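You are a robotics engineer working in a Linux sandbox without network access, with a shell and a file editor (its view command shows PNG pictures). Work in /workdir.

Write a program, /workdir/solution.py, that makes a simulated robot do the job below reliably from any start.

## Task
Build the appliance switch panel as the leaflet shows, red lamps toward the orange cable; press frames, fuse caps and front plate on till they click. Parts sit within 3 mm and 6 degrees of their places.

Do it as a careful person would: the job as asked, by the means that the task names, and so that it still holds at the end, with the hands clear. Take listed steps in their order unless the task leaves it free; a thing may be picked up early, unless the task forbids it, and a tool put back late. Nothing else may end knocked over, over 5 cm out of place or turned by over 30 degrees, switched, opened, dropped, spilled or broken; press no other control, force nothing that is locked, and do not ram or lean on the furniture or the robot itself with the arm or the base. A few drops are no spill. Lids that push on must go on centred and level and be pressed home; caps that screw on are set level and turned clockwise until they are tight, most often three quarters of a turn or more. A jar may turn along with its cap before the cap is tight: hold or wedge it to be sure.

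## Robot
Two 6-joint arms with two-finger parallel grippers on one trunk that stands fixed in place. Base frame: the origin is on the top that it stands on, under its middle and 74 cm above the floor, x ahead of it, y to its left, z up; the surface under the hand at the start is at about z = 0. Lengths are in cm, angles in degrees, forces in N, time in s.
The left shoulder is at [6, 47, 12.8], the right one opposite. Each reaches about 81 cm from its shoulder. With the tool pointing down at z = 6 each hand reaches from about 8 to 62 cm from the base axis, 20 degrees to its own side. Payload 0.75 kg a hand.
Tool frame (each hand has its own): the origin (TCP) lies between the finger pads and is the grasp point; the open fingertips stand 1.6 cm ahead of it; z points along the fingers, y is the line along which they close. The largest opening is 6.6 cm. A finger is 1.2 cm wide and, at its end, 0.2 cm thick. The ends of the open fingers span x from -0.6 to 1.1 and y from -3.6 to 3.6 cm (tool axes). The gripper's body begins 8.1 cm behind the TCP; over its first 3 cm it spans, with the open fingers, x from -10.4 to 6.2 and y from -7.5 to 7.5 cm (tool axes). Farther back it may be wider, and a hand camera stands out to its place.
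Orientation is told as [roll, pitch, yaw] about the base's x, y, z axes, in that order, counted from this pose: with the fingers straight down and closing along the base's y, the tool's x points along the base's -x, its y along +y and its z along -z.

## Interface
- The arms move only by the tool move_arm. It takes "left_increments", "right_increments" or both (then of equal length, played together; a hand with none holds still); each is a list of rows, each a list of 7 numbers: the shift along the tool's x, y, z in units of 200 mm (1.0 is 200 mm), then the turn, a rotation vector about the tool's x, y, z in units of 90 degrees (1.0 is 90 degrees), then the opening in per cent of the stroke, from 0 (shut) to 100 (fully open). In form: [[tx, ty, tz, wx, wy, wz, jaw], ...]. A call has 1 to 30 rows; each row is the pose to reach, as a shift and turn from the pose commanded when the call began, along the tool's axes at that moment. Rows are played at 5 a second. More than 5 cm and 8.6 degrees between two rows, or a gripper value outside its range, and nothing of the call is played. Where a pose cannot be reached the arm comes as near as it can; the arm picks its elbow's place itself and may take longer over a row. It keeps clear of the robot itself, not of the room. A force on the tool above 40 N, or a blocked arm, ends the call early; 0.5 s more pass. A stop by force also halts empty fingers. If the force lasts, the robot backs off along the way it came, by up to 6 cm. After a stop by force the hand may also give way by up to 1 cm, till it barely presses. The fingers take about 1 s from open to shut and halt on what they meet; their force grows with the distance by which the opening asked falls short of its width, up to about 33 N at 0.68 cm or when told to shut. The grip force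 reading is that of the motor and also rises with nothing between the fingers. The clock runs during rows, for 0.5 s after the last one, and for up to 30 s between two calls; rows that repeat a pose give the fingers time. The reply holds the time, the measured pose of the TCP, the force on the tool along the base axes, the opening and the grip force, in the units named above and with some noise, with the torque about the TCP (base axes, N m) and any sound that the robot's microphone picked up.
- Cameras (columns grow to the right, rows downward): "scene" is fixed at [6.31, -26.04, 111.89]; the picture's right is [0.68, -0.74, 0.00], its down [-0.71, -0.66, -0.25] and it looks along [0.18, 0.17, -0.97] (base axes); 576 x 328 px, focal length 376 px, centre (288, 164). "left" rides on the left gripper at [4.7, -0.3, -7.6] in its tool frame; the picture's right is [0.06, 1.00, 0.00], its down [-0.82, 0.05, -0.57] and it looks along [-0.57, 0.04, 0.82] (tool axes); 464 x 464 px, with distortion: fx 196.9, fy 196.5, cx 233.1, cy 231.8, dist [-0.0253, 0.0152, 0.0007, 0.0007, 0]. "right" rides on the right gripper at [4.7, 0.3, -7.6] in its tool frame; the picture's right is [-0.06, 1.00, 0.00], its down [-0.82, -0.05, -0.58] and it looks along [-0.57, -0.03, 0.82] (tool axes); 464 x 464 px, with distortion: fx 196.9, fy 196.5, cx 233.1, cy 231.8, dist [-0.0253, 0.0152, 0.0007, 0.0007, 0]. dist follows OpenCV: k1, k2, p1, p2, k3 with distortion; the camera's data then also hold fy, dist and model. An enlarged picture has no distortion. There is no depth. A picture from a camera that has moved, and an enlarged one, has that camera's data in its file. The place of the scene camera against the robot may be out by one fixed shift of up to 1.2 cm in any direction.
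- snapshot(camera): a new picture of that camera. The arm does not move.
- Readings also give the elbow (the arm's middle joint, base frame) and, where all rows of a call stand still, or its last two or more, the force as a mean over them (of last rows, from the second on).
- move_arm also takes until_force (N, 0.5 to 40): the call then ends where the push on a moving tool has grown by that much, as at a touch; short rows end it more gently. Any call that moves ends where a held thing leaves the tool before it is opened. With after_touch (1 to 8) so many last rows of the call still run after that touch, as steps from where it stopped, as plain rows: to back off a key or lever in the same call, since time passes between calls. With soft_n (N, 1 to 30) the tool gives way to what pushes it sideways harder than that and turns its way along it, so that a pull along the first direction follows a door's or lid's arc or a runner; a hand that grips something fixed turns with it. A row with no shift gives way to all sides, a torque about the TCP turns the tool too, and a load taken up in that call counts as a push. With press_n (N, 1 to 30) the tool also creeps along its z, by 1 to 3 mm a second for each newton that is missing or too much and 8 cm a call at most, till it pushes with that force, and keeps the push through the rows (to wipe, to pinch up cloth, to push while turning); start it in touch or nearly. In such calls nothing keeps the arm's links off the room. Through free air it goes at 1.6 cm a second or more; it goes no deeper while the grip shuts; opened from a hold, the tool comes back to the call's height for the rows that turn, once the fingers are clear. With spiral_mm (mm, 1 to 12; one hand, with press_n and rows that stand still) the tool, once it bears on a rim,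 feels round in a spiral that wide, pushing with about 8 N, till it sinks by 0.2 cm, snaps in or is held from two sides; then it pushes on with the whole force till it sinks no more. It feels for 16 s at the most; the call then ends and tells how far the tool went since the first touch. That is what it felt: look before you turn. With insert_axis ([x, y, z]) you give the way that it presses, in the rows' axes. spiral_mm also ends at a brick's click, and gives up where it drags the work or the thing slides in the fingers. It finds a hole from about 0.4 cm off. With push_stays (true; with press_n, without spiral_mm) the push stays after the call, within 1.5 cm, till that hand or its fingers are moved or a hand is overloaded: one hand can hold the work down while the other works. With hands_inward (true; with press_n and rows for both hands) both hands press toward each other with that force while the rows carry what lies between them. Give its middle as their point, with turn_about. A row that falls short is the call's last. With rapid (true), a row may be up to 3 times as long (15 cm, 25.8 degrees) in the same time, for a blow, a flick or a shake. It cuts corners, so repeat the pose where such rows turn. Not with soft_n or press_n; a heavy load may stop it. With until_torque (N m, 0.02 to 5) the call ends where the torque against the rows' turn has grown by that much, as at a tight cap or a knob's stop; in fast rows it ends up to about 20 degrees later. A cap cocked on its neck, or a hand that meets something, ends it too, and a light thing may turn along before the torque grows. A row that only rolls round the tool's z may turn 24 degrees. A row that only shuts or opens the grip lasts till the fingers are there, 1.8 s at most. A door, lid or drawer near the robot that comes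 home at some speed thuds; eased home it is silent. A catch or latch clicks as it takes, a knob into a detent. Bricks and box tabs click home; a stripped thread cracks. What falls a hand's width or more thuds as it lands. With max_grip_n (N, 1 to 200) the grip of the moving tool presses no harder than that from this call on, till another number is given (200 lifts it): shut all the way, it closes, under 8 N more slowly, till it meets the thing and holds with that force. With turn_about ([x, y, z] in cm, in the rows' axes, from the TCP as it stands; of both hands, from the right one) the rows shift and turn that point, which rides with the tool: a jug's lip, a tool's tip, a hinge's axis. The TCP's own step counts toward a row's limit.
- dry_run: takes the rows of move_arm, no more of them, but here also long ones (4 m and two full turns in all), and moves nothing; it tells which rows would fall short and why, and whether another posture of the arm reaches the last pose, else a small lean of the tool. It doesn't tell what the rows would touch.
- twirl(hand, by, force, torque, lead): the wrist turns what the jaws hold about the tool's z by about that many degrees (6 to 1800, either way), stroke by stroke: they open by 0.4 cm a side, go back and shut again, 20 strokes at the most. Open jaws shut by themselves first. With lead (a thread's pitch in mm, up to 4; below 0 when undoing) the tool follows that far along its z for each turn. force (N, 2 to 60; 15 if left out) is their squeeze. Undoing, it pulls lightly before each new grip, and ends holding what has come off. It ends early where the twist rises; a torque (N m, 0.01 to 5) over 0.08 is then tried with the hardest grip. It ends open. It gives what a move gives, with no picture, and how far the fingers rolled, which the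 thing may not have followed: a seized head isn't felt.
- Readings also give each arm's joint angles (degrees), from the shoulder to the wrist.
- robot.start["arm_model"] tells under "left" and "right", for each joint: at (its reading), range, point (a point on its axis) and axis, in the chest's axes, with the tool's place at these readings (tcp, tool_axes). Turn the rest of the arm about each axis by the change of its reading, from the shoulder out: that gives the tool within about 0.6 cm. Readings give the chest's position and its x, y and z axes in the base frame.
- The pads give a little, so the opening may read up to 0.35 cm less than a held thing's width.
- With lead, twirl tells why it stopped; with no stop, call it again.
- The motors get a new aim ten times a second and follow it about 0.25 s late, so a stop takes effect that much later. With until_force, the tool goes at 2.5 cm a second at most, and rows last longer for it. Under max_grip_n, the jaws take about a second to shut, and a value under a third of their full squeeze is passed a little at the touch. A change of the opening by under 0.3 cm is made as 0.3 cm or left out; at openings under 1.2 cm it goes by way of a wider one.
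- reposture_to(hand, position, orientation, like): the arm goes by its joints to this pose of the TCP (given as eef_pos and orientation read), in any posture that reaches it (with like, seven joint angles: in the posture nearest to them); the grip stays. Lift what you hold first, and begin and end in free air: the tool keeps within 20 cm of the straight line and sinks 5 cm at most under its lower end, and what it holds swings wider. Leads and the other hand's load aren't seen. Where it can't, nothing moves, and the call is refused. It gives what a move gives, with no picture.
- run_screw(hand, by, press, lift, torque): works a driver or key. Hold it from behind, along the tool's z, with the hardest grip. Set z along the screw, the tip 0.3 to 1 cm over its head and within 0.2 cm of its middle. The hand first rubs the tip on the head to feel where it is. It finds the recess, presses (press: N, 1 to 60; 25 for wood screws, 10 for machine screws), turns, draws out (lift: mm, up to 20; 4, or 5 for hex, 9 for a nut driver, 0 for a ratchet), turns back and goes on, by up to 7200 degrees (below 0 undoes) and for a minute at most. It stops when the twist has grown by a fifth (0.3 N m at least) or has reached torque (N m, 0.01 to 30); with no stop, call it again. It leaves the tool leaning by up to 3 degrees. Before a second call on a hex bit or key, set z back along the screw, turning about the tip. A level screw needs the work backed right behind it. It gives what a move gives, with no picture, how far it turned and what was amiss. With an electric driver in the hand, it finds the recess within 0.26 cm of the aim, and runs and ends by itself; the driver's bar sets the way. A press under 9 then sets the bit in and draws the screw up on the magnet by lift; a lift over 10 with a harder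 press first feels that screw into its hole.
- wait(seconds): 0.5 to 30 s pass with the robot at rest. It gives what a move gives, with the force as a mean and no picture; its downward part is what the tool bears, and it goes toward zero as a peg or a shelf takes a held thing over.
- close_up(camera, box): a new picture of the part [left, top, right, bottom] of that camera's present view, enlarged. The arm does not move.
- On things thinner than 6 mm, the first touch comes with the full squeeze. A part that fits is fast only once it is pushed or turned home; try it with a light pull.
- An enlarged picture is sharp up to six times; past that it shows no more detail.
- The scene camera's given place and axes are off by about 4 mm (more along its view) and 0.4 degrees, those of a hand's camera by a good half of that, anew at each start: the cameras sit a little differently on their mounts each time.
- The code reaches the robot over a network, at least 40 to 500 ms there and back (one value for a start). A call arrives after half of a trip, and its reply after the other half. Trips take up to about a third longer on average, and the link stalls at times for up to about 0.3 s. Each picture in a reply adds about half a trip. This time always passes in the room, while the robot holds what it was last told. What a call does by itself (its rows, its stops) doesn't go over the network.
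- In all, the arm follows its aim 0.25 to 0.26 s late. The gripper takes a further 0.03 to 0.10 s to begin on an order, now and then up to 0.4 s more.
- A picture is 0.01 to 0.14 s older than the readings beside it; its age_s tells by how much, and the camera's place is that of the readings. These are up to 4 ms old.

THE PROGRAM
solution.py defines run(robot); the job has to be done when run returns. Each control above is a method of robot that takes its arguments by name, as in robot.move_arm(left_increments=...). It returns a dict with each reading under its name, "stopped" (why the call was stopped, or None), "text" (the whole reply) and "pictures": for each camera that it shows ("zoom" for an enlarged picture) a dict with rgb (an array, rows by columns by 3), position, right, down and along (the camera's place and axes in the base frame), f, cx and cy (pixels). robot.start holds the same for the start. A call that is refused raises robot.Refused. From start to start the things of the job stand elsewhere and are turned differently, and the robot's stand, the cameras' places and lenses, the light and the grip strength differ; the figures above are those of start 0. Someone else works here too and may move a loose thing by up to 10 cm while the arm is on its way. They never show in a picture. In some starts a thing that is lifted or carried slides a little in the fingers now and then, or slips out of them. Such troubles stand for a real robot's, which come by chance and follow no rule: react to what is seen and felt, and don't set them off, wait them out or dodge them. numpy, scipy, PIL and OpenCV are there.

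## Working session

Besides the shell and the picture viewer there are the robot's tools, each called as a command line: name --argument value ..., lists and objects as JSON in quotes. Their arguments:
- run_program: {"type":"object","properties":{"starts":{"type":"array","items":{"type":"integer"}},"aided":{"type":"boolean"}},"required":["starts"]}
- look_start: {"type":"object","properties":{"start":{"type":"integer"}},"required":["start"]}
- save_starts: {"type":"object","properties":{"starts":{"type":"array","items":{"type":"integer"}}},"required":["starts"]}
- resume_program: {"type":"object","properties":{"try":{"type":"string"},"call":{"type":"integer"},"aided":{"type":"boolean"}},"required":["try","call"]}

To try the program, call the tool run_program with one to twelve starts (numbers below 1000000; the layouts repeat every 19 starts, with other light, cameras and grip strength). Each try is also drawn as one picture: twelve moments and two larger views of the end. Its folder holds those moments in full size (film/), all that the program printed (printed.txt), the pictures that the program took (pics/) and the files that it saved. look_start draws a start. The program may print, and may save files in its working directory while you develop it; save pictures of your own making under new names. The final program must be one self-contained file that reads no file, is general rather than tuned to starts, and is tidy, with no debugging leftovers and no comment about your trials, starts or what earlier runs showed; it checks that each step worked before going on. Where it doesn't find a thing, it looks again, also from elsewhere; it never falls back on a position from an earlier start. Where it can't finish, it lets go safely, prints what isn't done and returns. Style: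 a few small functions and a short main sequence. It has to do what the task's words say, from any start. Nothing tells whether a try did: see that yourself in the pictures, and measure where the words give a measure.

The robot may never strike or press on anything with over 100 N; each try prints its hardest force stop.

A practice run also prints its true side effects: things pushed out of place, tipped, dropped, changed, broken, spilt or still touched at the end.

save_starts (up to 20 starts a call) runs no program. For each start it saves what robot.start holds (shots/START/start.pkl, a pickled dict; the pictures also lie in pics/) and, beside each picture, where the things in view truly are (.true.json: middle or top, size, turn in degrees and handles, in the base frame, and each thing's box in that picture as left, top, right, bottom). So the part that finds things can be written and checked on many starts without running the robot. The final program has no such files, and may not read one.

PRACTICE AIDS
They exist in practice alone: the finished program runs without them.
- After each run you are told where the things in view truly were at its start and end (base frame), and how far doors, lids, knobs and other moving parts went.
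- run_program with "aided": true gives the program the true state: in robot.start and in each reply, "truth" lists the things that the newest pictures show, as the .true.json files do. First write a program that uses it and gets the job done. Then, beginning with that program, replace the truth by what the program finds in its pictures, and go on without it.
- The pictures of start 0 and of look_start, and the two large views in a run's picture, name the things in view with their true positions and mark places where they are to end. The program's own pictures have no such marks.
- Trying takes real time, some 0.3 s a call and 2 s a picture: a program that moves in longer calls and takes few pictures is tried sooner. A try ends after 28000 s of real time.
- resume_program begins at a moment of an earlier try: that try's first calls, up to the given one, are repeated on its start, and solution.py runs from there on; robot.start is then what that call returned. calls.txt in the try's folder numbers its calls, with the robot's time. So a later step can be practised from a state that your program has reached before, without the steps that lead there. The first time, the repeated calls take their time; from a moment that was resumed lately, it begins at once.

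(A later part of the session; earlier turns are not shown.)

```bash
cd /workdir && cat src/a_geom.py src/b_models.py src/c_vision.py
```

```text
import re
from contextlib import suppress

import cv2
import numpy as np
from scipy.ndimage import distance_transform_edt
from scipy.optimize import least_squares
from scipy.spatial import ConvexHull
from scipy.spatial.transform import Rotation

inv, norm = np.linalg.inv, np.linalg.norm


# ---------------------------------------------------------------- poses (4 x 4, cm and degrees)

def shift(x=0.0, y=0.0, z=0.0):
    pose = np.eye(4)
    pose[:3, 3] = x, y, z
    return pose


def turn(x=0.0, y=0.0, z=0.0):
    """The turn by a rotation vector."""
    pose = np.eye(4)
    pose[:3, :3] = cv2.Rodrigues(np.radians([float(x), float(y), float(z)]))[0]
    return pose


def twist(v):
    """The pose for six numbers: a shift, then a rotation vector."""
    return shift(*v[:3]) @ turn(*v[3:])


def untwist(pose):
    return np.r_[pose[:3, 3], Rotation.from_matrix(pose[:3, :3]).as_rotvec(degrees=True)]


def apply(pose, points):
    return np.asarray(points, float) @ pose[:3, :3].T + pose[:3, 3]


def heading(pose):
    return np.degrees(np.arctan2(pose[1, 0], pose[0, 0]))


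DOWN = turn(y=180)


class Mishap(Exception):
    """A try went wrong and may be made again."""


class Stuck(Exception):
    """A step cannot be done."""


# ---------------------------------------------------------------- shapes made of convex solids

class Solid:
    """A convex body with its faces, its edges and the brightness that it may show."""

    def __init__(self, points, paint):
        self.points, self.paint = np.array(points, float), paint
        hull = ConvexHull(self.points)
        faces = hull.equations
        self.planes = faces[np.unique(faces.round(4) + 0.0, axis=0, return_index=True)[1]]
        edges = {tuple(sorted(np.delete(corners, k)))
                 for face, corners, around in zip(faces, hull.simplices, hull.neighbors)
                 for k in range(3) if face[:3] @ faces[around[k], :3] < 0.9999}
        self.edges = self.points[np.array(sorted(edges))]


def block(x, y, z, paint):
    """A cuboid; a single number is a width about zero, a pair is a span."""
    spans = [(-s / 2, s / 2) if np.isscalar(s) else s for s in (x, y, z)]
    return Solid([(a, b, c) for a in spans[0] for b in spans[1] for c in spans[2]], paint)


def rod(profile, paint, x=0.0, y=0.0, sides=20):
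    """A round body about the z axis from (radius, height) pairs."""
    around = np.arange(sides) * 2 * np.pi / sides
    return Solid([(x + r * np.cos(a), y + r * np.sin(a), z) for r, z in profile for a in around], paint)


def moved(shape, pose):
    return [Solid(apply(pose, solid.points), solid.paint) for solid in shape]


def grid(length, width, z, xs, ys, paint):
    """A flat sheet with a window at each pair of the spans xs and ys."""
    x_cuts = [-length / 2, *np.ravel(xs), length / 2]
    y_cuts = [-width / 2, *np.ravel(ys), width / 2]
    return ([block(span, width, z, paint) for span in zip(x_cuts[::2], x_cuts[1::2])] +
            [block(row, span, z, paint) for row in xs for span in zip(y_cuts[::2], y_cuts[1::2])])
# ---------------------------------------------------------------- the parts

# darkest and brightest shade, log of red and of blue over green, and how far the hue may stray
PAINTS = dict(any=(.15, .75, 0, 0, 1), white=(.75, .95, 0, 0, .07), black=(.002, .24, 0, .04, .15),
              grey=(.35, .62, -.03, .06, .07), steel=(.25, .8, -.01, .04, .08), brass=(.25, .9, .17, -.5, .1),
              brown=(.1, .24, .27, -.22, .08), wood=(.3, .7, .15, -.27, .08), yellow=(.35, .8, .18, -1.1, .12),
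              red=(.15, .5, 1.5, -.15, .25), green=(.12, .55, -.65, -.48, .12), blue=(.12, .55, -.45, .65, .12),
              orange=(.15, .6, .7, -.7, .15), dark=(.002, .18, 0, 0, 3), finger=(0, .1, 0, 0, .2))
SLOTS = (3.81, 1.27, -1.27, -3.81)


def windows(width):
    return [(y - width / 2, y + width / 2) for y in SLOTS[::-1]]


def module(paint, top):
    return [block(3.95, 2.16, (0, 2.15), "black"), block(5, 2.47, (2.15, 2.42), "white"),
            block(3.17, 2, (2.42, top), paint)]


def switch(paint):
    rocker = [(x, y, z) for y in (-.88, .88) for x, z in ((-1.58, 3.4), (.7, 3.4), (-1.58, 3.48), (.7, 3.63))]
    return module(paint, 3.48) + [block((.87, 1.41), 1.22, (3.48, 3.68), "red"), Solid(rocker, paint)]


BOX = ([block((-9.48, 11.47), 20.96, (-5.45, -3.7), "brown"), block(13.8, 10.8, (-3.7, -3.19), "white")] +
       grid(14.62, 14.61, (-3.7, 0), [(-6.9, 6.9)], [(-5.4, 5.4)], "white") +
       [rod([(.245, 0), (.245, .62), (.12, .92)], "brass", x, y, 12) for x in (-3, 3) for y in (-6.05, 6.05)] +
       [block((9, 10.4), .9, (-3.7, -1.5), "orange")])
CABLE = (9.7, 0, -1.7)
RIM = [(x, y, 0) for x in (-6, -4.5, -1, 1, 4.5, 6) for y in (-6.3, 6.3)]
FRAME = grid(5.7, 11.5, (0, .6), [(-2.06, 2.06)], windows(2.32), "grey") + [
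    block(x, sorted((end * y0, end * y1)), (0, .6), "grey") for end in (-1, 1)
    for x, y0, y1 in ((5.7, 6.37, 6.7), ((-2.85, -.31), 5.75, 6.37), ((.31, 2.85), 5.75, 6.37))]
HOLDER = module("white", 3.63) + [rod([(.53, 3.63), (.53, 4.08)], "brass"), rod([(.37, 4), (.37, 4.085)], "black")]
FERRULE = [(.268, 0), (.318, .05), (.318, .465), (.296, .49)]
FUSE = [rod(FERRULE, "steel", sides=16), rod([(.296, .49), (.296, 2.05)], "dark", sides=16),
        rod([(r, 2.54 - z) for r, z in FERRULE], "steel", sides=16)]
RACKED_FUSE = [rod([(.39, 1.19), (.39, 1.2)], "dark"), rod([(.296, 1.2), (.296, 2.05)], "dark"), FUSE[2]]
CAP = [rod([(.815, 0), (.805, 1.6), (.73, 1.7)], "black")]
PLATE = (grid(14.6, 14.6, (1, 1.3), [(-4.7, -1.3), (1.3, 4.7)], windows(2.2), "steel") +
         grid(14.6, 14.6, (0, 1), [(-7.1, 7.1)], [(-7.1, 7.1)], "steel"))


def fingers(opening):
    """The front part of both fingers in the tool's frame."""
    return [Solid([(x, side * (opening / 2 + y), z) for x, y, z in
                   [(x, y, 1.6) for x in (-.256, .819) for y in (0, .02)] +
                   [(x, y, -2.5) for x in (-1.674, 1.62) for y in (.427, 1.871)]], "finger") for side in (-1, 1)]


def knuckles(opening):
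    """What the gripper hides of a hand's picture behind its fingers."""
    return [Solid([(x, side * (opening / 2 + y), z) for low, inner, z in ((-1.67, .43, -2.5), (-2.9, .77, -6))
                   for x in (low, 1.7) for y in (inner, 9)], "finger") for side in (-1, 1)]


TIP = np.array([0.27, 0, 1.6])
# ---------------------------------------------------------------- fitting shapes to pictures

class Picture:
    """An undistorted picture and the pose of its camera."""

    def __init__(self, shot, pose, white=(1, 1, 1)):
        self.rgb = shot["rgb"] / np.float32(255 * np.asarray(white))
        self.f, self.centre, self.pose = shot["f"], np.array([shot["cx"], shot["cy"]]), pose
        self.size = np.array(self.rgb.shape[1::-1])
        self.soft, self.tints, self.maps = {}, None, {}

    def project(self, points):
        seen = apply(inv(self.pose), points)
        return self.f * seen[..., :2] / np.maximum(seen[..., 2:], 0.1) + self.centre

    def rays(self, pixels):
        pixels = np.asarray(pixels, float)
        flat = np.concatenate([(pixels - self.centre) / self.f, np.ones(pixels.shape[:-1] + (1,))], -1)
        return flat @ self.pose[:3, :3].T

    def on_level(self, pixels, z):
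        rays = self.rays(pixels)
        return self.pose[:3, 3] + rays * ((z - self.pose[2, 3]) / rays[..., 2:])

    def holds(self, pixels, margin=0):
        return np.all((pixels >= margin) & (pixels <= self.size - margin), -1)

    def colours(self, pixels, blur=0.8):
        if blur not in self.soft:
            self.soft[blur] = cv2.GaussianBlur(self.rgb, (0, 0), blur)
        at = (np.asarray(pixels) - 0.5).astype(np.float32)
        flat = at.reshape(-1, at.shape[-2] if at.ndim > 2 else 1, 2)
        got = cv2.remap(self.soft[blur], flat[..., 0], flat[..., 1], cv2.INTER_LINEAR, borderMode=cv2.BORDER_REPLICATE)
        return got.reshape(at.shape[:-1] + (3,))

    def paint(self, name):
        """How well each pixel agrees with a paint, from 0 to 1."""
        if self.tints is None:
            red, green, blue = cv2.split(cv2.GaussianBlur(self.rgb, (0, 0), 1) + 0.03)
            self.tints = (red + green + blue) / 3 - 0.03, np.log(red / green), np.log(blue / green)
        if name not in self.maps:
            (shade, a, b), (dark, bright, hue_a, hue_b, stray) = self.tints, PAINTS[name]
            full = np.clip((a * hue_a + b * hue_b) / (hue_a ** 2 + hue_b ** 2 + 1e-6), 0.5, 1.1)
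            self.maps[name] = (np.clip(2 * shade / dark - 1, 0, 1) * np.clip(1 + (bright - shade) / 0.2, 0, 1) *
                               np.exp(-((a - full * hue_a) ** 2 + (b - full * hue_b) ** 2) / (2 * stray ** 2)))
        return self.maps[name]

    def most(self, name, point, radius):
        """The best agreement with a paint within a radius of a point."""
        (x, y), span = self.project(point), radius * self.f / norm(point - self.pose[:3, 3])
        top, bottom, left, right = np.clip([y - span, y + span + 1, x - span, x + span + 1], 0, None).astype(int)
        return float(self.paint(name)[top:bottom, left:right].max(initial=0))


def cast(scene, eye, rays):
    """Follows rays into (solid, pose) pairs: depth, number of the solid (-1: none) and face normal."""
    depth, which, normal = np.full(len(rays), 1e4), np.full(len(rays), -1), np.zeros((len(rays), 3))
    unit = rays / norm(rays, axis=1)[:, None]
    for number, (solid, pose) in enumerate(scene):
        corners = apply(pose, solid.points) - eye
        middle = corners.mean(0)
        near = np.flatnonzero(middle @ middle - (unit @ middle) ** 2 <= ((corners - middle) ** 2).sum(1).max())
        facing = solid.planes[:, :3] @ pose[:3, :3].T
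        slope = rays[near] @ facing.T
        reach = -(facing @ (eye - pose[:3, 3]) + solid.planes[:, 3]) / np.where(slope == 0, 1e-9, slope)
        entry = np.where(slope < 0, reach, -1e9)
        enter, leave = entry.max(1), np.where(slope >= 0, reach, 1e9).min(1)
        hit = (enter < leave) & (enter > 0) & (enter < depth[near])
        depth[near[hit]], which[near[hit]], normal[near[hit]] = enter[hit], number, facing[entry[hit].argmax(1)]
    return depth, which, normal


def placed(shape, pose):
    return [(solid, pose) for solid in shape]


def outline(picture, shape, pose, others=(), step=5.0):
    """Points on the edges of a shape that the picture shows, their tangents, and which side is brighter."""
    edges = np.concatenate([solid.edges for solid in shape])
    ends = picture.project(apply(pose, edges))
    lengths = np.minimum(norm(ends[:, 1] - ends[:, 0], axis=1), 1500)
    marks = np.arange(step / 2, lengths.sum(), step)
    on = np.searchsorted(np.cumsum(lengths), marks)
    share = (np.cumsum(lengths)[on] - marks) / lengths[on]
    tangents = edges[on, 1] - edges[on, 0]
    points = edges[on, 0] + tangents * share[:, None]
    tangents = tangents / norm(tangents, axis=1)[:, None]
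    inside = picture.holds(picture.project(apply(pose, points)), 5)
    points, tangents = points[inside], tangents[inside]
    pixels, across = edge_pixels(picture, pose, points, tangents)
    scene = placed(shape, pose) + list(others)
    offsets = np.array([0, -1.2, 1.2, -5, 5])[:, None, None] * across
    depth, which, normal = (a.reshape(5, len(points), *a.shape[1:]) for a in
                            cast(scene, picture.pose[:3, 3], picture.rays(pixels + offsets).reshape(-1, 3)))
    own = apply(inv(picture.pose) @ pose, points)[:, 2]
    hidden = (depth[0] < own - 0.06) | ((which[3:] >= len(shape)) & (depth[3:] < own - 0.5)).any(0)
    paints = [solid.paint for solid, _ in scene] + ["any"]
    kind = np.array([paints.index(p) for p in paints])[which]
    crease = (normal[1] * normal[2]).sum(1) < 0.85
    border = (kind[1] != kind[2]) | (np.abs(depth[1] - depth[2]) > 0.35)
    mine = ((which[1:3] >= 0) & (which[1:3] < len(shape))).any(0)
    shade = np.array([PAINTS[p][:2] for p in paints])[which]
    shade = shade * np.where((which >= 0) & (normal[..., 2] < 0.6), 0.6, 1)[..., None] ** [1, 0.3]
    side = np.where(shade[2, :, 0] > 0.8 * shade[1, :, 1], 1, np.where(shade[1, :, 0] > 0.8 * shade[2, :, 1], -1, 0))
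    side = np.where(kind[1] == kind[2], 0, side)
    weight = np.where(kind[1] == kind[2], np.where(shade[1, :, 1] < 0.3, 0.0, 0.4), 1.0)
    keep = ~hidden & mine & (crease | border) & (weight > 0)
    return points[keep], tangents[keep], side[keep], weight[keep]


def edge_pixels(picture, pose, points, tangents):
    pixels = picture.project(apply(pose, points))
    along = picture.project(apply(pose, points + 0.01 * tangents)) - pixels
    along /= norm(along, axis=-1)[..., None] + 1e-12
    return pixels, along[..., ::-1] * [1, -1]


def contrast(picture, pixels, across, side, offsets, blur):
    """How much of an edge of the expected kind lies at each offset from each point."""
    along = across[:, None, ::-1] * [1, -1]
    line = pixels[:, None] + offsets[None, :, None] * across[:, None]
    change = sum(picture.colours(line + k * along + blur * across[:, None], blur) -
                 picture.colours(line + k * along - blur * across[:, None], blur) for k in (-1.5, 1.5)) / 2
    light = change.mean(-1)
    tint = norm(change - light[..., None], axis=-1)
    return np.where(side[:, None] * light < -0.005, 0.3 * tint, np.hypot(light, 1.2 * tint))


def slopes_of(picture, pose, points, pixels, across):
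    """How many pixels each edge point moves across its edge for each of the six ways to change a pose."""
    moved = np.array([picture.project(apply(pose @ nudge, points)) for nudge in NUDGES])
    return ((moved - pixels) * across).sum(-1).T / 1e-3


def slide(picture, pose, edges, reach):
    """The pose shifted, by up to a reach along each of its axes, so that the most edges lie on edges."""
    points, tangents, side, weight = (column[::len(edges[0]) // 500 + 1] for column in edges)
    pixels, across = edge_pixels(picture, pose, points, tangents)
    slopes = slopes_of(picture, pose, points, pixels, across)[:, :3] * reach
    _, spans, ways = np.linalg.svd(slopes * np.sqrt(2 / len(points)), full_matrices=False)
    step = max(1.0, spans[0] / 20)
    ticks = [np.arange(-int(span / step), int(span / step) + 1) * step / (span + 1e-6) for span in spans]
    moves = np.stack(np.meshgrid(*ticks), -1).reshape(-1, 3) @ ways
    moves = moves[norm(moves, axis=1) < 1.1]
    seen = contrast(picture, pixels, across, side, np.arange(-50, 51) * step, round(0.8 * step, 1))
    seen = weight[:, None] * seen / (seen + 0.08)
    votes = np.take_along_axis(seen, np.clip(np.rint(slopes @ moves.T / step).astype(int) + 50, 0, 100), 1).sum(0)
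    return pose @ shift(*moves[np.argmax(votes * (1 - 0.05 * (moves ** 2).sum(1)))] * reach)


def matches(picture, pose, edges, window):
    """For each edge point: its pixel, its normal, the offset of the edge that is seen, and a weight."""
    points, tangents, side, weight = edges
    pixels, across = edge_pixels(picture, pose, points, tangents)
    step = max(0.5, window / 10)
    offsets = np.arange(-np.ceil(window / step) - 1, np.ceil(window / step) + 2) * step
    seen = contrast(picture, pixels, across, side, offsets, 0.8 if window < 6 else 1.2)
    before, at, after = seen[:, :-2], seen[:, 1:-1], seen[:, 2:]
    peaks = np.where((at >= before) & (at > after), at * np.exp(-(offsets[1:-1] / window) ** 2), 0)
    best = peaks.argmax(1)[:, None]
    before, at, after, peak = (np.take_along_axis(a, best, 1)[:, 0] for a in (before, at, after, peaks))
    found = offsets[best[:, 0] + 1] + step * 0.5 * (after - before) / np.maximum(2 * at - before - after, 1e-6)
    return pixels, across, found, weight * (peak > 0.008) * at ** 2 / (at ** 2 + 0.04 ** 2)


class Fit:
    """The pose of a shape refined on its edges in some pictures.

    spread is how far the guess may be out along and about the shape's own axes, reach how far to search.
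    The result has the pose, the share of the edges that were seen, and the doubt that is left in each axis."""

    def __init__(self, pictures, shape, guess, others=(), spread=(1, 1, 1, 5, 5, 5), reach=0.0, step=5.0):
        self.pose, self.share, self.count, self.doubt = guess, 0.0, 0, np.array(spread, float)
        prior = np.diag(1 / np.square(self.doubt))
        for rounds, windows in enumerate(((14, 11, 9), (7, 5, 4), (3, 2.5, 2, 2))[0 if reach else 1:]):
            views = [(p, outline(p, shape, self.pose, others, step)) for p in pictures]
            views = [view for view in views if len(view[1][0]) >= 8]
            if not views:
                return
            if reach and not rounds:
                self.pose = slide(views[0][0], self.pose, views[0][1], reach * self.doubt[:3] / self.doubt[:3].max())
                windows = windows * (max(spread[3:]) > 3)
            for window in windows:
                self.improve(views, window, guess, prior)

    def improve(self, views, window, guess, prior):
        slopes, gaps, weights, wanted = [], [], [], 0
        for picture, edges in views:
            pixels, across, found, weight = matches(picture, self.pose, edges, window)
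            slopes.append(slopes_of(picture, self.pose, edges[0], pixels, across))
            gaps.append(found)
            weights.append(weight)
            wanted += edges[3].sum()
        slopes, gaps, weights = np.concatenate(slopes), np.concatenate(gaps), np.concatenate(weights)
        change, off = np.zeros(6), untwist(inv(guess) @ self.pose)
        for scale in (0.8, 0.5, 0.35, 0.35):
            trust = weights / (1 + ((gaps - slopes @ change) / (scale * window)) ** 2) ** 2
            pull = slopes.T * trust / (0.6 * window) ** 2
            change = np.linalg.solve(pull @ slopes + prior, pull @ gaps - prior @ off)
        self.pose = self.pose @ twist(change)
        self.share = weights[np.abs(gaps - slopes @ change) < 1.3].sum() / wanted
        self.count, self.doubt = len(gaps), np.sqrt(np.diag(inv(pull @ slopes + prior)))


NUDGES = [twist(v) for v in np.eye(6) * 1e-3]
```

```bash
cd /workdir && cat src/d_arm.py src/e_spot.py
```

```text
# ---------------------------------------------------------------- the arms

LINKS = [shift(*link) for link in ((0, 0, 0), (0, 0, 0), (6, 0, 30), (0, 0, 30), (0, 0, 0), (0, 0, 0))]
AXES = np.eye(3)[[2, 1, 1, 2, 1, 2]]
TOOL = 19.97
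RANGES = np.array([(-170, 170), (-100, 67), (36, 172), (-120, 120), (18, 121), (-167, 167)])
FRICTION = np.array([.15, .75, .5, .08, .12, .1])
STIFFNESS = np.array([3.4, 5, 4.5, 1.5, 1.6, .5])
WIGGLE = np.array([0, -.4, 0, 0, 0, 0])
GAIN = 0.6
FINE_JOINTS = [1, 3, 4, 5]
STROKE, FOCAL, CENTRE = 6.6, 197, 232


class Hand:
    """One arm. Its joints are kept as the motors read them; with the offsets they give the true pose."""

    def __init__(self, robot, name):
        self.robot, self.name, self.side = robot, name, 1 if name == "left" else -1
        self.shoulder = np.add(robot.start["chest position"], (6, 47 * self.side, 0))
        self.offsets = np.zeros(6)
        self.mount = self.nominal = turn(z=-3.45 * self.side) @ shift(4.7, 0, -7.6) @ turn(y=-35) @ turn(z=90)
        self.clicked, self.load, self.white = False, None, np.ones(3)
        self.read(robot.start)
        self.aim, self.jaw = self.joints.copy(), self.opening
        self.bias, self.way = np.array([0, 0, -.3, 0, 0, 0]), np.zeros(6)

    def forward(self, joints):
        pose = shift(*self.shoulder)
        for link, axis, degrees in zip(LINKS, AXES, joints):
            pose = pose @ link @ turn(*axis * degrees)
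        return pose @ shift(z=TOOL)

    def inverse(self, pose):
        x, y, z = wrist = pose[:3, 3] - TOOL * pose[:3, 2] - self.shoulder
        upper, fore, reach = np.hypot(6, 30), 30, norm(wrist)
        bend = np.arccos(np.clip((reach ** 2 - upper ** 2 - fore ** 2) / (2 * upper * fore), -1, 1))
        rise = np.arctan2(np.hypot(x, y), z) - np.arctan2(fore * np.sin(bend), upper + fore * np.cos(bend))
        arm = np.degrees([np.arctan2(y, x), rise - np.arctan2(6, 30), bend + np.arctan2(6, 30)])
        rest = (inv(turn(z=arm[0]) @ turn(y=arm[1] + arm[2])) @ pose)[:3, :3]
        return np.r_[arm, np.degrees([np.arctan2(rest[1, 2], rest[0, 2]), np.arccos(min(rest[2, 2], 1)),
                                      np.arctan2(rest[2, 1], -rest[2, 0])])]

    def joints_for(self, pose):
        return self.inverse(pose) - self.offsets

    def room(self, pose):
        """How many degrees the joint nearest to its limit has left at this pose."""
        joints = self.joints_for(pose)
        return min((joints - RANGES[:, 0]).min(), (RANGES[:, 1] - joints).min())

    def pose_at(self, joints):
        return self.forward(joints + self.offsets)

    @property
    def pose(self):
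        return self.pose_at(self.joints)

    def fingers(self):
        return placed(fingers(self.opening - 0.1) + knuckles(self.opening), self.pose)

    def carried(self):
        return placed(self.load.part.kind.shape, self.pose @ self.load.pose) if self.load else []

    def empty(self):
        return not self.load or self.opening < self.load.grip.width - 0.45

    def read(self, reply):
        pose = shift(*reply[self.name + "_eef_pos"])
        pose[:3, :3] = Rotation.from_euler("xyz", reply[self.name + "_orientation"], degrees=True).as_matrix()
        self.joints, self.opening = self.inverse(pose @ DOWN), reply[self.name + "_opening"]
        for sound in re.findall("snap|pop", " ".join(re.findall("heard:.*", reply["text"]))):
            self.clicked = sound == "snap"
        return reply

    def longest_row(self, rows):
        """The longest step between rows of joint angles, as a share of what a row may be."""
        poses = [self.forward(row) for row in rows]
        steps = np.array([untwist(inv(a) @ b) for a, b in zip(poses, poses[1:])])
        return max(norm(steps[:, :3], axis=1).max() / 4.6, norm(steps[:, 3:], axis=1).max() / 8,
                   np.abs(rows[1] - rows[0]).max() / 8)

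    def send(self, aims, **options):
        """Plays a list of aims for the joints, cut into rows and calls of lawful size."""
        rows = [self.aim]
        for aim in aims:
            start, count = rows[-1], 1
            while (excess := self.longest_row(np.linspace(start, aim, count + 1))) > 1:
                count = int(count * excess) + 1
            rows += list(np.linspace(start, aim, count + 1)[1:])
        for first in range(1, len(rows), 22):
            part, back = rows[first:first + 22], inv(self.forward(self.aim))
            steps = [[*untwist(back @ self.forward(q)) / [20, 20, 20, 90, 90, 90], 100 * min(self.jaw / STROKE, 1)]
                     for q in part]
            options[self.name + "_increments"] = np.round(steps, 6).tolist()
            reply = self.read(self.robot.move_arm(**options))
            self.aim = part[-1]
            if reply["stopped"]:
                self.aim, self.way = self.joints.copy(), np.zeros(6)
                break
        if self.load and self.empty():
            raise Mishap("it slipped out of the fingers")
        return reply

    def follow(self, path, **options):
        """Moves the joints along a path; each aim leads its joint by what friction holds back."""
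        last, way, lead, aims, moved = self.joints, self.way, self.aim - self.joints, [], np.zeros(6, bool)
        for joints in path:
            moves = np.abs(joints - last) > 0.02
            way = np.where(moves, np.sign(joints - last), way)
            lead = np.where(moves, self.bias + FRICTION * way, lead)
            aims.append(joints + lead)
            last, moved = joints, moved | moves
        reply = self.send(aims[:-1] + [aims[-1] + WIGGLE, aims[-1], aims[-1]], **options)
        if not reply["stopped"]:
            self.bias += GAIN * moved * (self.aim - self.joints - self.bias - FRICTION * way)
            self.way = way
        return reply

    def line(self, pose, start=None):
        """Joint angles along the straight way to a pose."""
        start = self.pose if start is None else start
        step = untwist(inv(start) @ pose)
        count = int(max(norm(step[:3]) / 2.5, norm(step[3:]) / 6)) + 1
        return [self.joints_for(start @ twist(step * (k + 1) / count)) for k in range(count)]

    def within_reach(self, pose):
        """Joint angles for a pose, or for one nearer to the middle of the arm's reach."""
        outward = (pose[:3, 3] - TOOL * pose[:3, 2] - self.shoulder) * [1, 1, 0]
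        inward = outward * (40 / norm(outward) - 1)
        options = [shift(*inward * share) @ pose for share in np.arange(0, 1.01, 0.05)]
        best = next((p for p in options if self.room(p) > 0), pose)
        return np.clip(self.joints_for(best), *RANGES.T)

    def travel(self, pose, height=16.0):
        """Goes up, across at no less than a height, and down to a pose."""
        start = self.pose
        ends = [[self.within_reach(shift(z=rise) @ p) for rise in np.linspace(0, max(height - p[2, 3], 0), 4)]
                for p in (start, pose)]
        across = []
        for joints in np.linspace(ends[0][-1], ends[1][-1], 8)[1:-1]:
            there = self.pose_at(joints)
            across.append(self.within_reach(shift(z=max(height - there[2, 3], 0)) @ there))
        path = [self.joints] + ends[0][1:] + across + ends[1][::-1]
        if self.follow([b for a, b in zip(path, path[1:]) if np.abs(b - a).max() > 0.01] or path[-1:])["stopped"]:
            raise Mishap("the arm was stopped on its way")

    def rise(self, height):
        self.follow(self.line(shift(z=height) @ self.pose))

    def trim(self, pose, point, free):
        """The joint angles that bring a point of the tool to where the pose has it, moving only some joints."""
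        def miss(joints):
            there = self.pose_at(joints)
            return np.r_[apply(there, point) - apply(pose, point), untwist(there @ inv(pose))[3:] * [.02, .02, .06]]
        joints = self.joints.copy()
        for _ in range(2):
            slopes = np.array([(miss(joints + 0.01 * np.eye(6)[k]) - miss(joints)) / 0.01 for k in free]).T
            joints[free] -= np.linalg.solve(slopes.T @ slopes + 1e-5 * np.eye(len(free)), slopes.T @ miss(joints))
        return joints

    def miss(self, pose, point=TIP):
        """How far a point of the tool is from where a pose has it."""
        return apply(self.pose, point) - apply(pose, point)

    def settle(self, pose, point=TIP, within=0.1, tries=4):
        """Goes straight to a pose and trims until a point of the tool is there."""
        self.follow(self.line(pose))
        for _ in range(tries):
            miss = self.miss(pose, point)
            if norm(miss[:2]) < within and abs(miss[2]) < within + 0.05:
                break
            self.follow([self.trim(pose, point, FINE_JOINTS if norm(miss) < 0.35 else list(range(6)))])

    def set_jaw(self, opening):
        self.jaw = opening
        self.send([self.aim] * 5)

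    def feel_in(self, radius):
        """Feels round for a hole below with a light push, then lets the push off."""
        down = self.forward(self.aim)[:3, :3].T @ [0, 0, -1]
        self.send([self.aim] * 5, press_n=6, spiral_mm=10 * radius, insert_axis=down.round(4).tolist())
        self.aim = self.joints + self.bias

    def renew_aim(self):
        """Makes the commanded pose known again after a call in which the arm sought its own way."""
        pose = self.forward(self.aim)
        angles = Rotation.from_matrix((pose @ inv(DOWN))[:3, :3]).as_euler("xyz", degrees=True)
        like = self.read(self.robot.wait(seconds=0.5))[self.name + "_joint angles"]
        with suppress(self.robot.Refused):
            self.read(self.robot.reposture_to(hand=self.name, position=pose[:3, 3].round(3).tolist(),
                                              orientation=angles.round(3).tolist(), like=like))

    def press(self, point):
        """Pushes straight down with a point of the tool, harder step by step, until something clicks."""
        rest, height = self.joints + self.bias, apply(self.pose, point)[2]
        levers = [height - apply(self.pose_at(self.joints + 0.01 * axis), point)[2] for axis in np.eye(6)]
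        for newtons in range(6, 43, 3):
            lead = newtons * np.degrees(levers) / STIFFNESS
            reply = self.send([rest + lead + np.clip(2 * lead, -FRICTION, FRICTION)] * 2)
            note("   press", newtons, apply(self.pose, point), np.array(reply[self.name + "_contact_force"]), "heard" in reply["text"]); raw(self, reply)
            if self.clicked or reply["stopped"]:
                break
        self.send([rest])

    def viewpoint(self, point, distance, yaw=0.0, lean=0.0):
        """A pose from which the camera has a point clear of the fingers, leaning over as far as the reach needs."""
        x, y, _ = np.subtract(point, self.shoulder)
        for lean in np.arange(lean, 60, 4):
            tool = turn(*np.array([y, -x, 0]) * lean / np.hypot(x, y)) @ turn(z=yaw) @ DOWN @ turn(y=5)
            pose = shift(*point) @ tool @ turn(y=-5) @ shift(z=-distance) @ turn(y=5) @ shift(*-self.mount[:3, 3])
            if self.room(pose) > 0:
                return pose

    def look(self, point, radius):
        """An enlarged picture of what lies within a radius of a point."""
        x, y, z = apply(inv(self.pose @ self.mount), point)
        half = np.clip(FOCAL * radius * norm([x, y, z]) / z ** 2, 39, 230)
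        middle = np.clip(CENTRE + FOCAL * np.array([x, y]) / z, half, 464 - half)
        box = np.rint(np.r_[middle - half, middle + half]).astype(int).tolist()
        shot = self.robot.close_up(camera=self.name, box=box)["pictures"]["zoom"]
        return Picture(shot, self.pose @ self.mount, self.white)
# ---------------------------------------------------------------- spotting parts by their paints

class Kind:
    """A sort of part: its shape, the paint to look for, the ways it can lie and the turns that leave it alike."""

    def __init__(self, name, shape, keys, rests, period=360, stand=0.0, foils=()):
        self.name, self.shape, self.keys, self.period = name, shape, keys, period
        self.family, self.stand = name.replace("racked ", ""), stand
        self.corners = np.concatenate([solid.points for solid in shape])
        self.middle = (self.corners.min(0) + self.corners.max(0)) / 2
        self.radius = norm(self.corners - self.middle, axis=1).max()
        self.rests = [shift(z=stand - apply(rest, self.corners)[:, 2].min()) @ rest for rest in rests]
        self.large = self.radius > 5
        self.paints = sorted(({solid.paint for solid in shape} | set(foils)) - {"brass"})
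        self.stencils = {}

    def alike(self, pose, step=None):
        """The poses in which the part looks the same."""
        return [pose @ turn(z=yaw) for yaw in range(0, 360, max(self.period, step or 1))]

    def nearest(self, pose, to):
        """Of the poses that look the same, the one nearest to another."""
        return pose @ turn(z=self.period * round(heading(inv(pose) @ to) / self.period))

    def stencil(self, pose, eye):
        """Points on and around the part as seen from about there, with a column for each paint."""
        toward = apply(inv(pose), eye) - self.middle
        key = tuple(np.rint(4 * toward / norm(toward)))
        if key not in self.stencils:
            back = np.array(key) / norm(key)
            across = np.linalg.svd([back])[2][1:]
            eye, ticks = self.middle + 10 * self.radius * back, np.linspace(-1.3, 1.3, 35) * self.radius
            rays = self.middle - eye + np.stack(np.meshgrid(ticks, ticks), -1).reshape(-1, 2) @ across
            depth, which, _ = cast(placed(self.shape, np.eye(4)), eye, rays)
            away, nearest = distance_transform_edt(which.reshape(35, 35) < 0, return_indices=True)
            points = eye + rays * depth.reshape(35, 35)[tuple(nearest)].reshape(-1, 1)
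            paints = np.array([solid.paint for solid in self.shape] + [""])[which]
            keep = away.ravel() < 3.7
            self.stencils[key] = points[keep], (paints[keep, None] == self.paints).astype(np.float32)
        return self.stencils[key]


class Spotter:
    """Compares stencils of one kind of part with a picture in which such a part is about so far away."""

    def __init__(self, picture, kind, distance):
        self.picture, self.kind, self.eye = picture, kind, picture.pose[:3, 3]
        self.size = kind.radius * picture.f / distance
        self.zoom = min(1.0, 28 / self.size)
        self.maps = np.dstack([cv2.resize(picture.paint(name), None, fx=self.zoom, fy=self.zoom,
                                          interpolation=cv2.INTER_AREA) for name in kind.paints])
        self.weights = np.array([WEIGHTS.get(name, 1.0) for name in kind.paints], np.float32)

    def agreement(self, pixels, marks):
        """The correlation between a stencil's paints and those seen at each of some sets of pixels."""
        height, width, _ = self.maps.shape
        at = (pixels * self.zoom).astype(int)
        seen = self.maps[np.clip(at[..., 1], 0, height - 1), np.clip(at[..., 0], 0, width - 1)] * self.weights
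        seen, marks = seen - seen.mean(-2, keepdims=True), (marks - marks.mean(0)) * self.weights
        power = (marks ** 2).sum() + 1e-6
        return (seen * marks).sum((-1, -2)) / np.sqrt(power * ((seen ** 2).sum((-1, -2)) + 0.03 * power))

    def score(self, pose):
        points, marks = self.kind.stencil(pose, self.eye)
        return self.agreement(self.picture.project(apply(pose, points)), marks)

    def leads(self):
        """Pixels worth a try, each with the paint that it would be the middle of."""
        found, size = [], self.size * self.zoom
        for key in self.kind.keys:
            paint = self.maps[..., self.kind.paints.index(key)]
            if self.kind.large:
                near = cv2.blur(paint, (int(1.5 * size),) * 2)[::int(0.6 * size), ::int(0.6 * size)]
                found += [(key, at[::-1] * int(0.6 * size)) for at in np.argwhere((near > 0.12) & (near < 0.85))]
                continue
            width = size * (0.45 if len(self.kind.paints) == 1 else 0.15 if key == "red" else 0.3)
            raised = cv2.GaussianBlur(paint, (0, 0), width) - cv2.GaussianBlur(paint, (0, 0), 2 * width)
            peaks = np.argwhere((raised == cv2.dilate(raised, np.ones((int(size / 2) | 1,) * 2))) & (raised > 0.04))
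            found += [(key, at[::-1]) for at in peaks[np.argsort(-raised[tuple(peaks.T)])[:int(24 / self.kind.radius)]]]
        return [(key, (at + 0.5) / self.zoom) for key, at in found]

    def guesses(self, key, pixel, level):
        """The best score and pose of each way of lying, for a part with a paint centred near a pixel."""
        kind, picture, found = self.kind, self.picture, []
        ticks = np.linspace(-.25, .25, 6 if kind.large else 5) * self.size
        steps = np.stack(np.meshgrid(ticks, ticks), -1).reshape(-1, 2)
        foot, column = picture.on_level(pixel, level + 1), kind.paints.index(key)
        for rest in kind.rests:
            best = (0, None)
            for yaw in range(0, kind.period if rest[2, 2] > 0.9 else 360, 15):
                pose = shift(*foot[:2], level) @ turn(z=yaw) @ rest
                points, marks = kind.stencil(pose, self.eye)
                points = apply(pose, points)
                middle = np.average(points, 0, marks[:, column] + 1e-6)
                pixels = picture.project(points[::2] + picture.on_level(pixel, middle[2]) - middle)
                scores = self.agreement(pixels + steps[:, None], marks[::2])
                if scores.max() > best[0]:
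                    there = picture.on_level(pixel + steps[scores.argmax()], middle[2])
                    best = scores.max(), shift(*there - middle) @ pose
            found.append(best)
        return [guess for guess in found if guess[0] > 0.3]

    def polish(self, pose):
        """Climbs to the best score nearby; returns it with its pose."""
        ray = apply(pose, self.kind.middle) - self.eye
        stride, rise = 0.08 * self.kind.radius, 0.7 * self.kind.large
        tilt = 8 if len(self.kind.rests) > 2 else 0
        moves = np.array([(stride, 0, 0, 0, 0, 0), (0, stride, 0, 0, 0, 0), (*ray * rise / ray[2], 0, 0, 0),
                          (0, 0, 0, tilt, 0, 0), (0, 0, 0, 0, tilt, 0), (0, 0, 0, 0, 0, 6)])
        moves = np.r_[np.zeros((1, 6)), moves[moves.any(1)], -moves[moves.any(1)]]
        for scale in (1, 0.5, 0.25):
            points, marks = self.kind.stencil(pose, self.eye)
            nudges = np.array([twist(move * scale) for move in moves])
            for _ in range(6):
                centre = shift(*apply(pose, self.kind.middle))
                poses = centre @ nudges @ inv(centre) @ pose
                pixels = self.picture.project(points @ poses[:, :3, :3].transpose(0, 2, 1) + poses[:, None, :3, 3])
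                scores = self.agreement(pixels, marks) - 0.002 * moves.any(1)
                pose = poses[scores.argmax()]
                if scores.argmax() == 0:
                    break
        return scores.max(), pose

    def best(self, level_at, wanted, most):
        """Scores and poses of the likeliest parts, among the pixels that are wanted."""
        guesses = [guess for key, pixel in self.leads() if wanted(pixel)
                   for guess in self.guesses(key, pixel, level_at(pixel))]
        guesses.sort(key=lambda guess: -guess[0])
        return sorted((self.polish(pose) for _, pose in guesses[:most]), key=lambda guess: -guess[0])


WEIGHTS = dict(red=2.0, orange=1.5, blue=1.4, green=1.4, yellow=1.4, black=0.8)
UPRIGHT = [np.eye(4)]
TUMBLED = UPRIGHT + [turn(x=86), turn(x=-86), turn(y=76), turn(y=-76)]
KINDS = {kind.name: kind for kind in (
    Kind("box", BOX, ["white"], UPRIGHT),
    Kind("plate", PLATE, ["steel"], UPRIGHT, 180, 2),
    Kind("frame", FRAME, ["grey"], UPRIGHT, 180, 0.8),
    *(Kind(paint + " switch", switch(paint), [paint], TUMBLED) for paint in ("blue", "green", "yellow")),
    Kind("black switch", switch("black"), ["black", "red"], TUMBLED, foils=("blue", "green", "yellow")),
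    Kind("fuse module", HOLDER, ["white"], TUMBLED, 180),
    Kind("cap", CAP, ["black"], UPRIGHT, 1),
    Kind("racked fuse", RACKED_FUSE, ["steel"], UPRIGHT, 1, 1.2),
    Kind("fuse", FUSE, ["steel"], [turn(x=90)], 1))}
```

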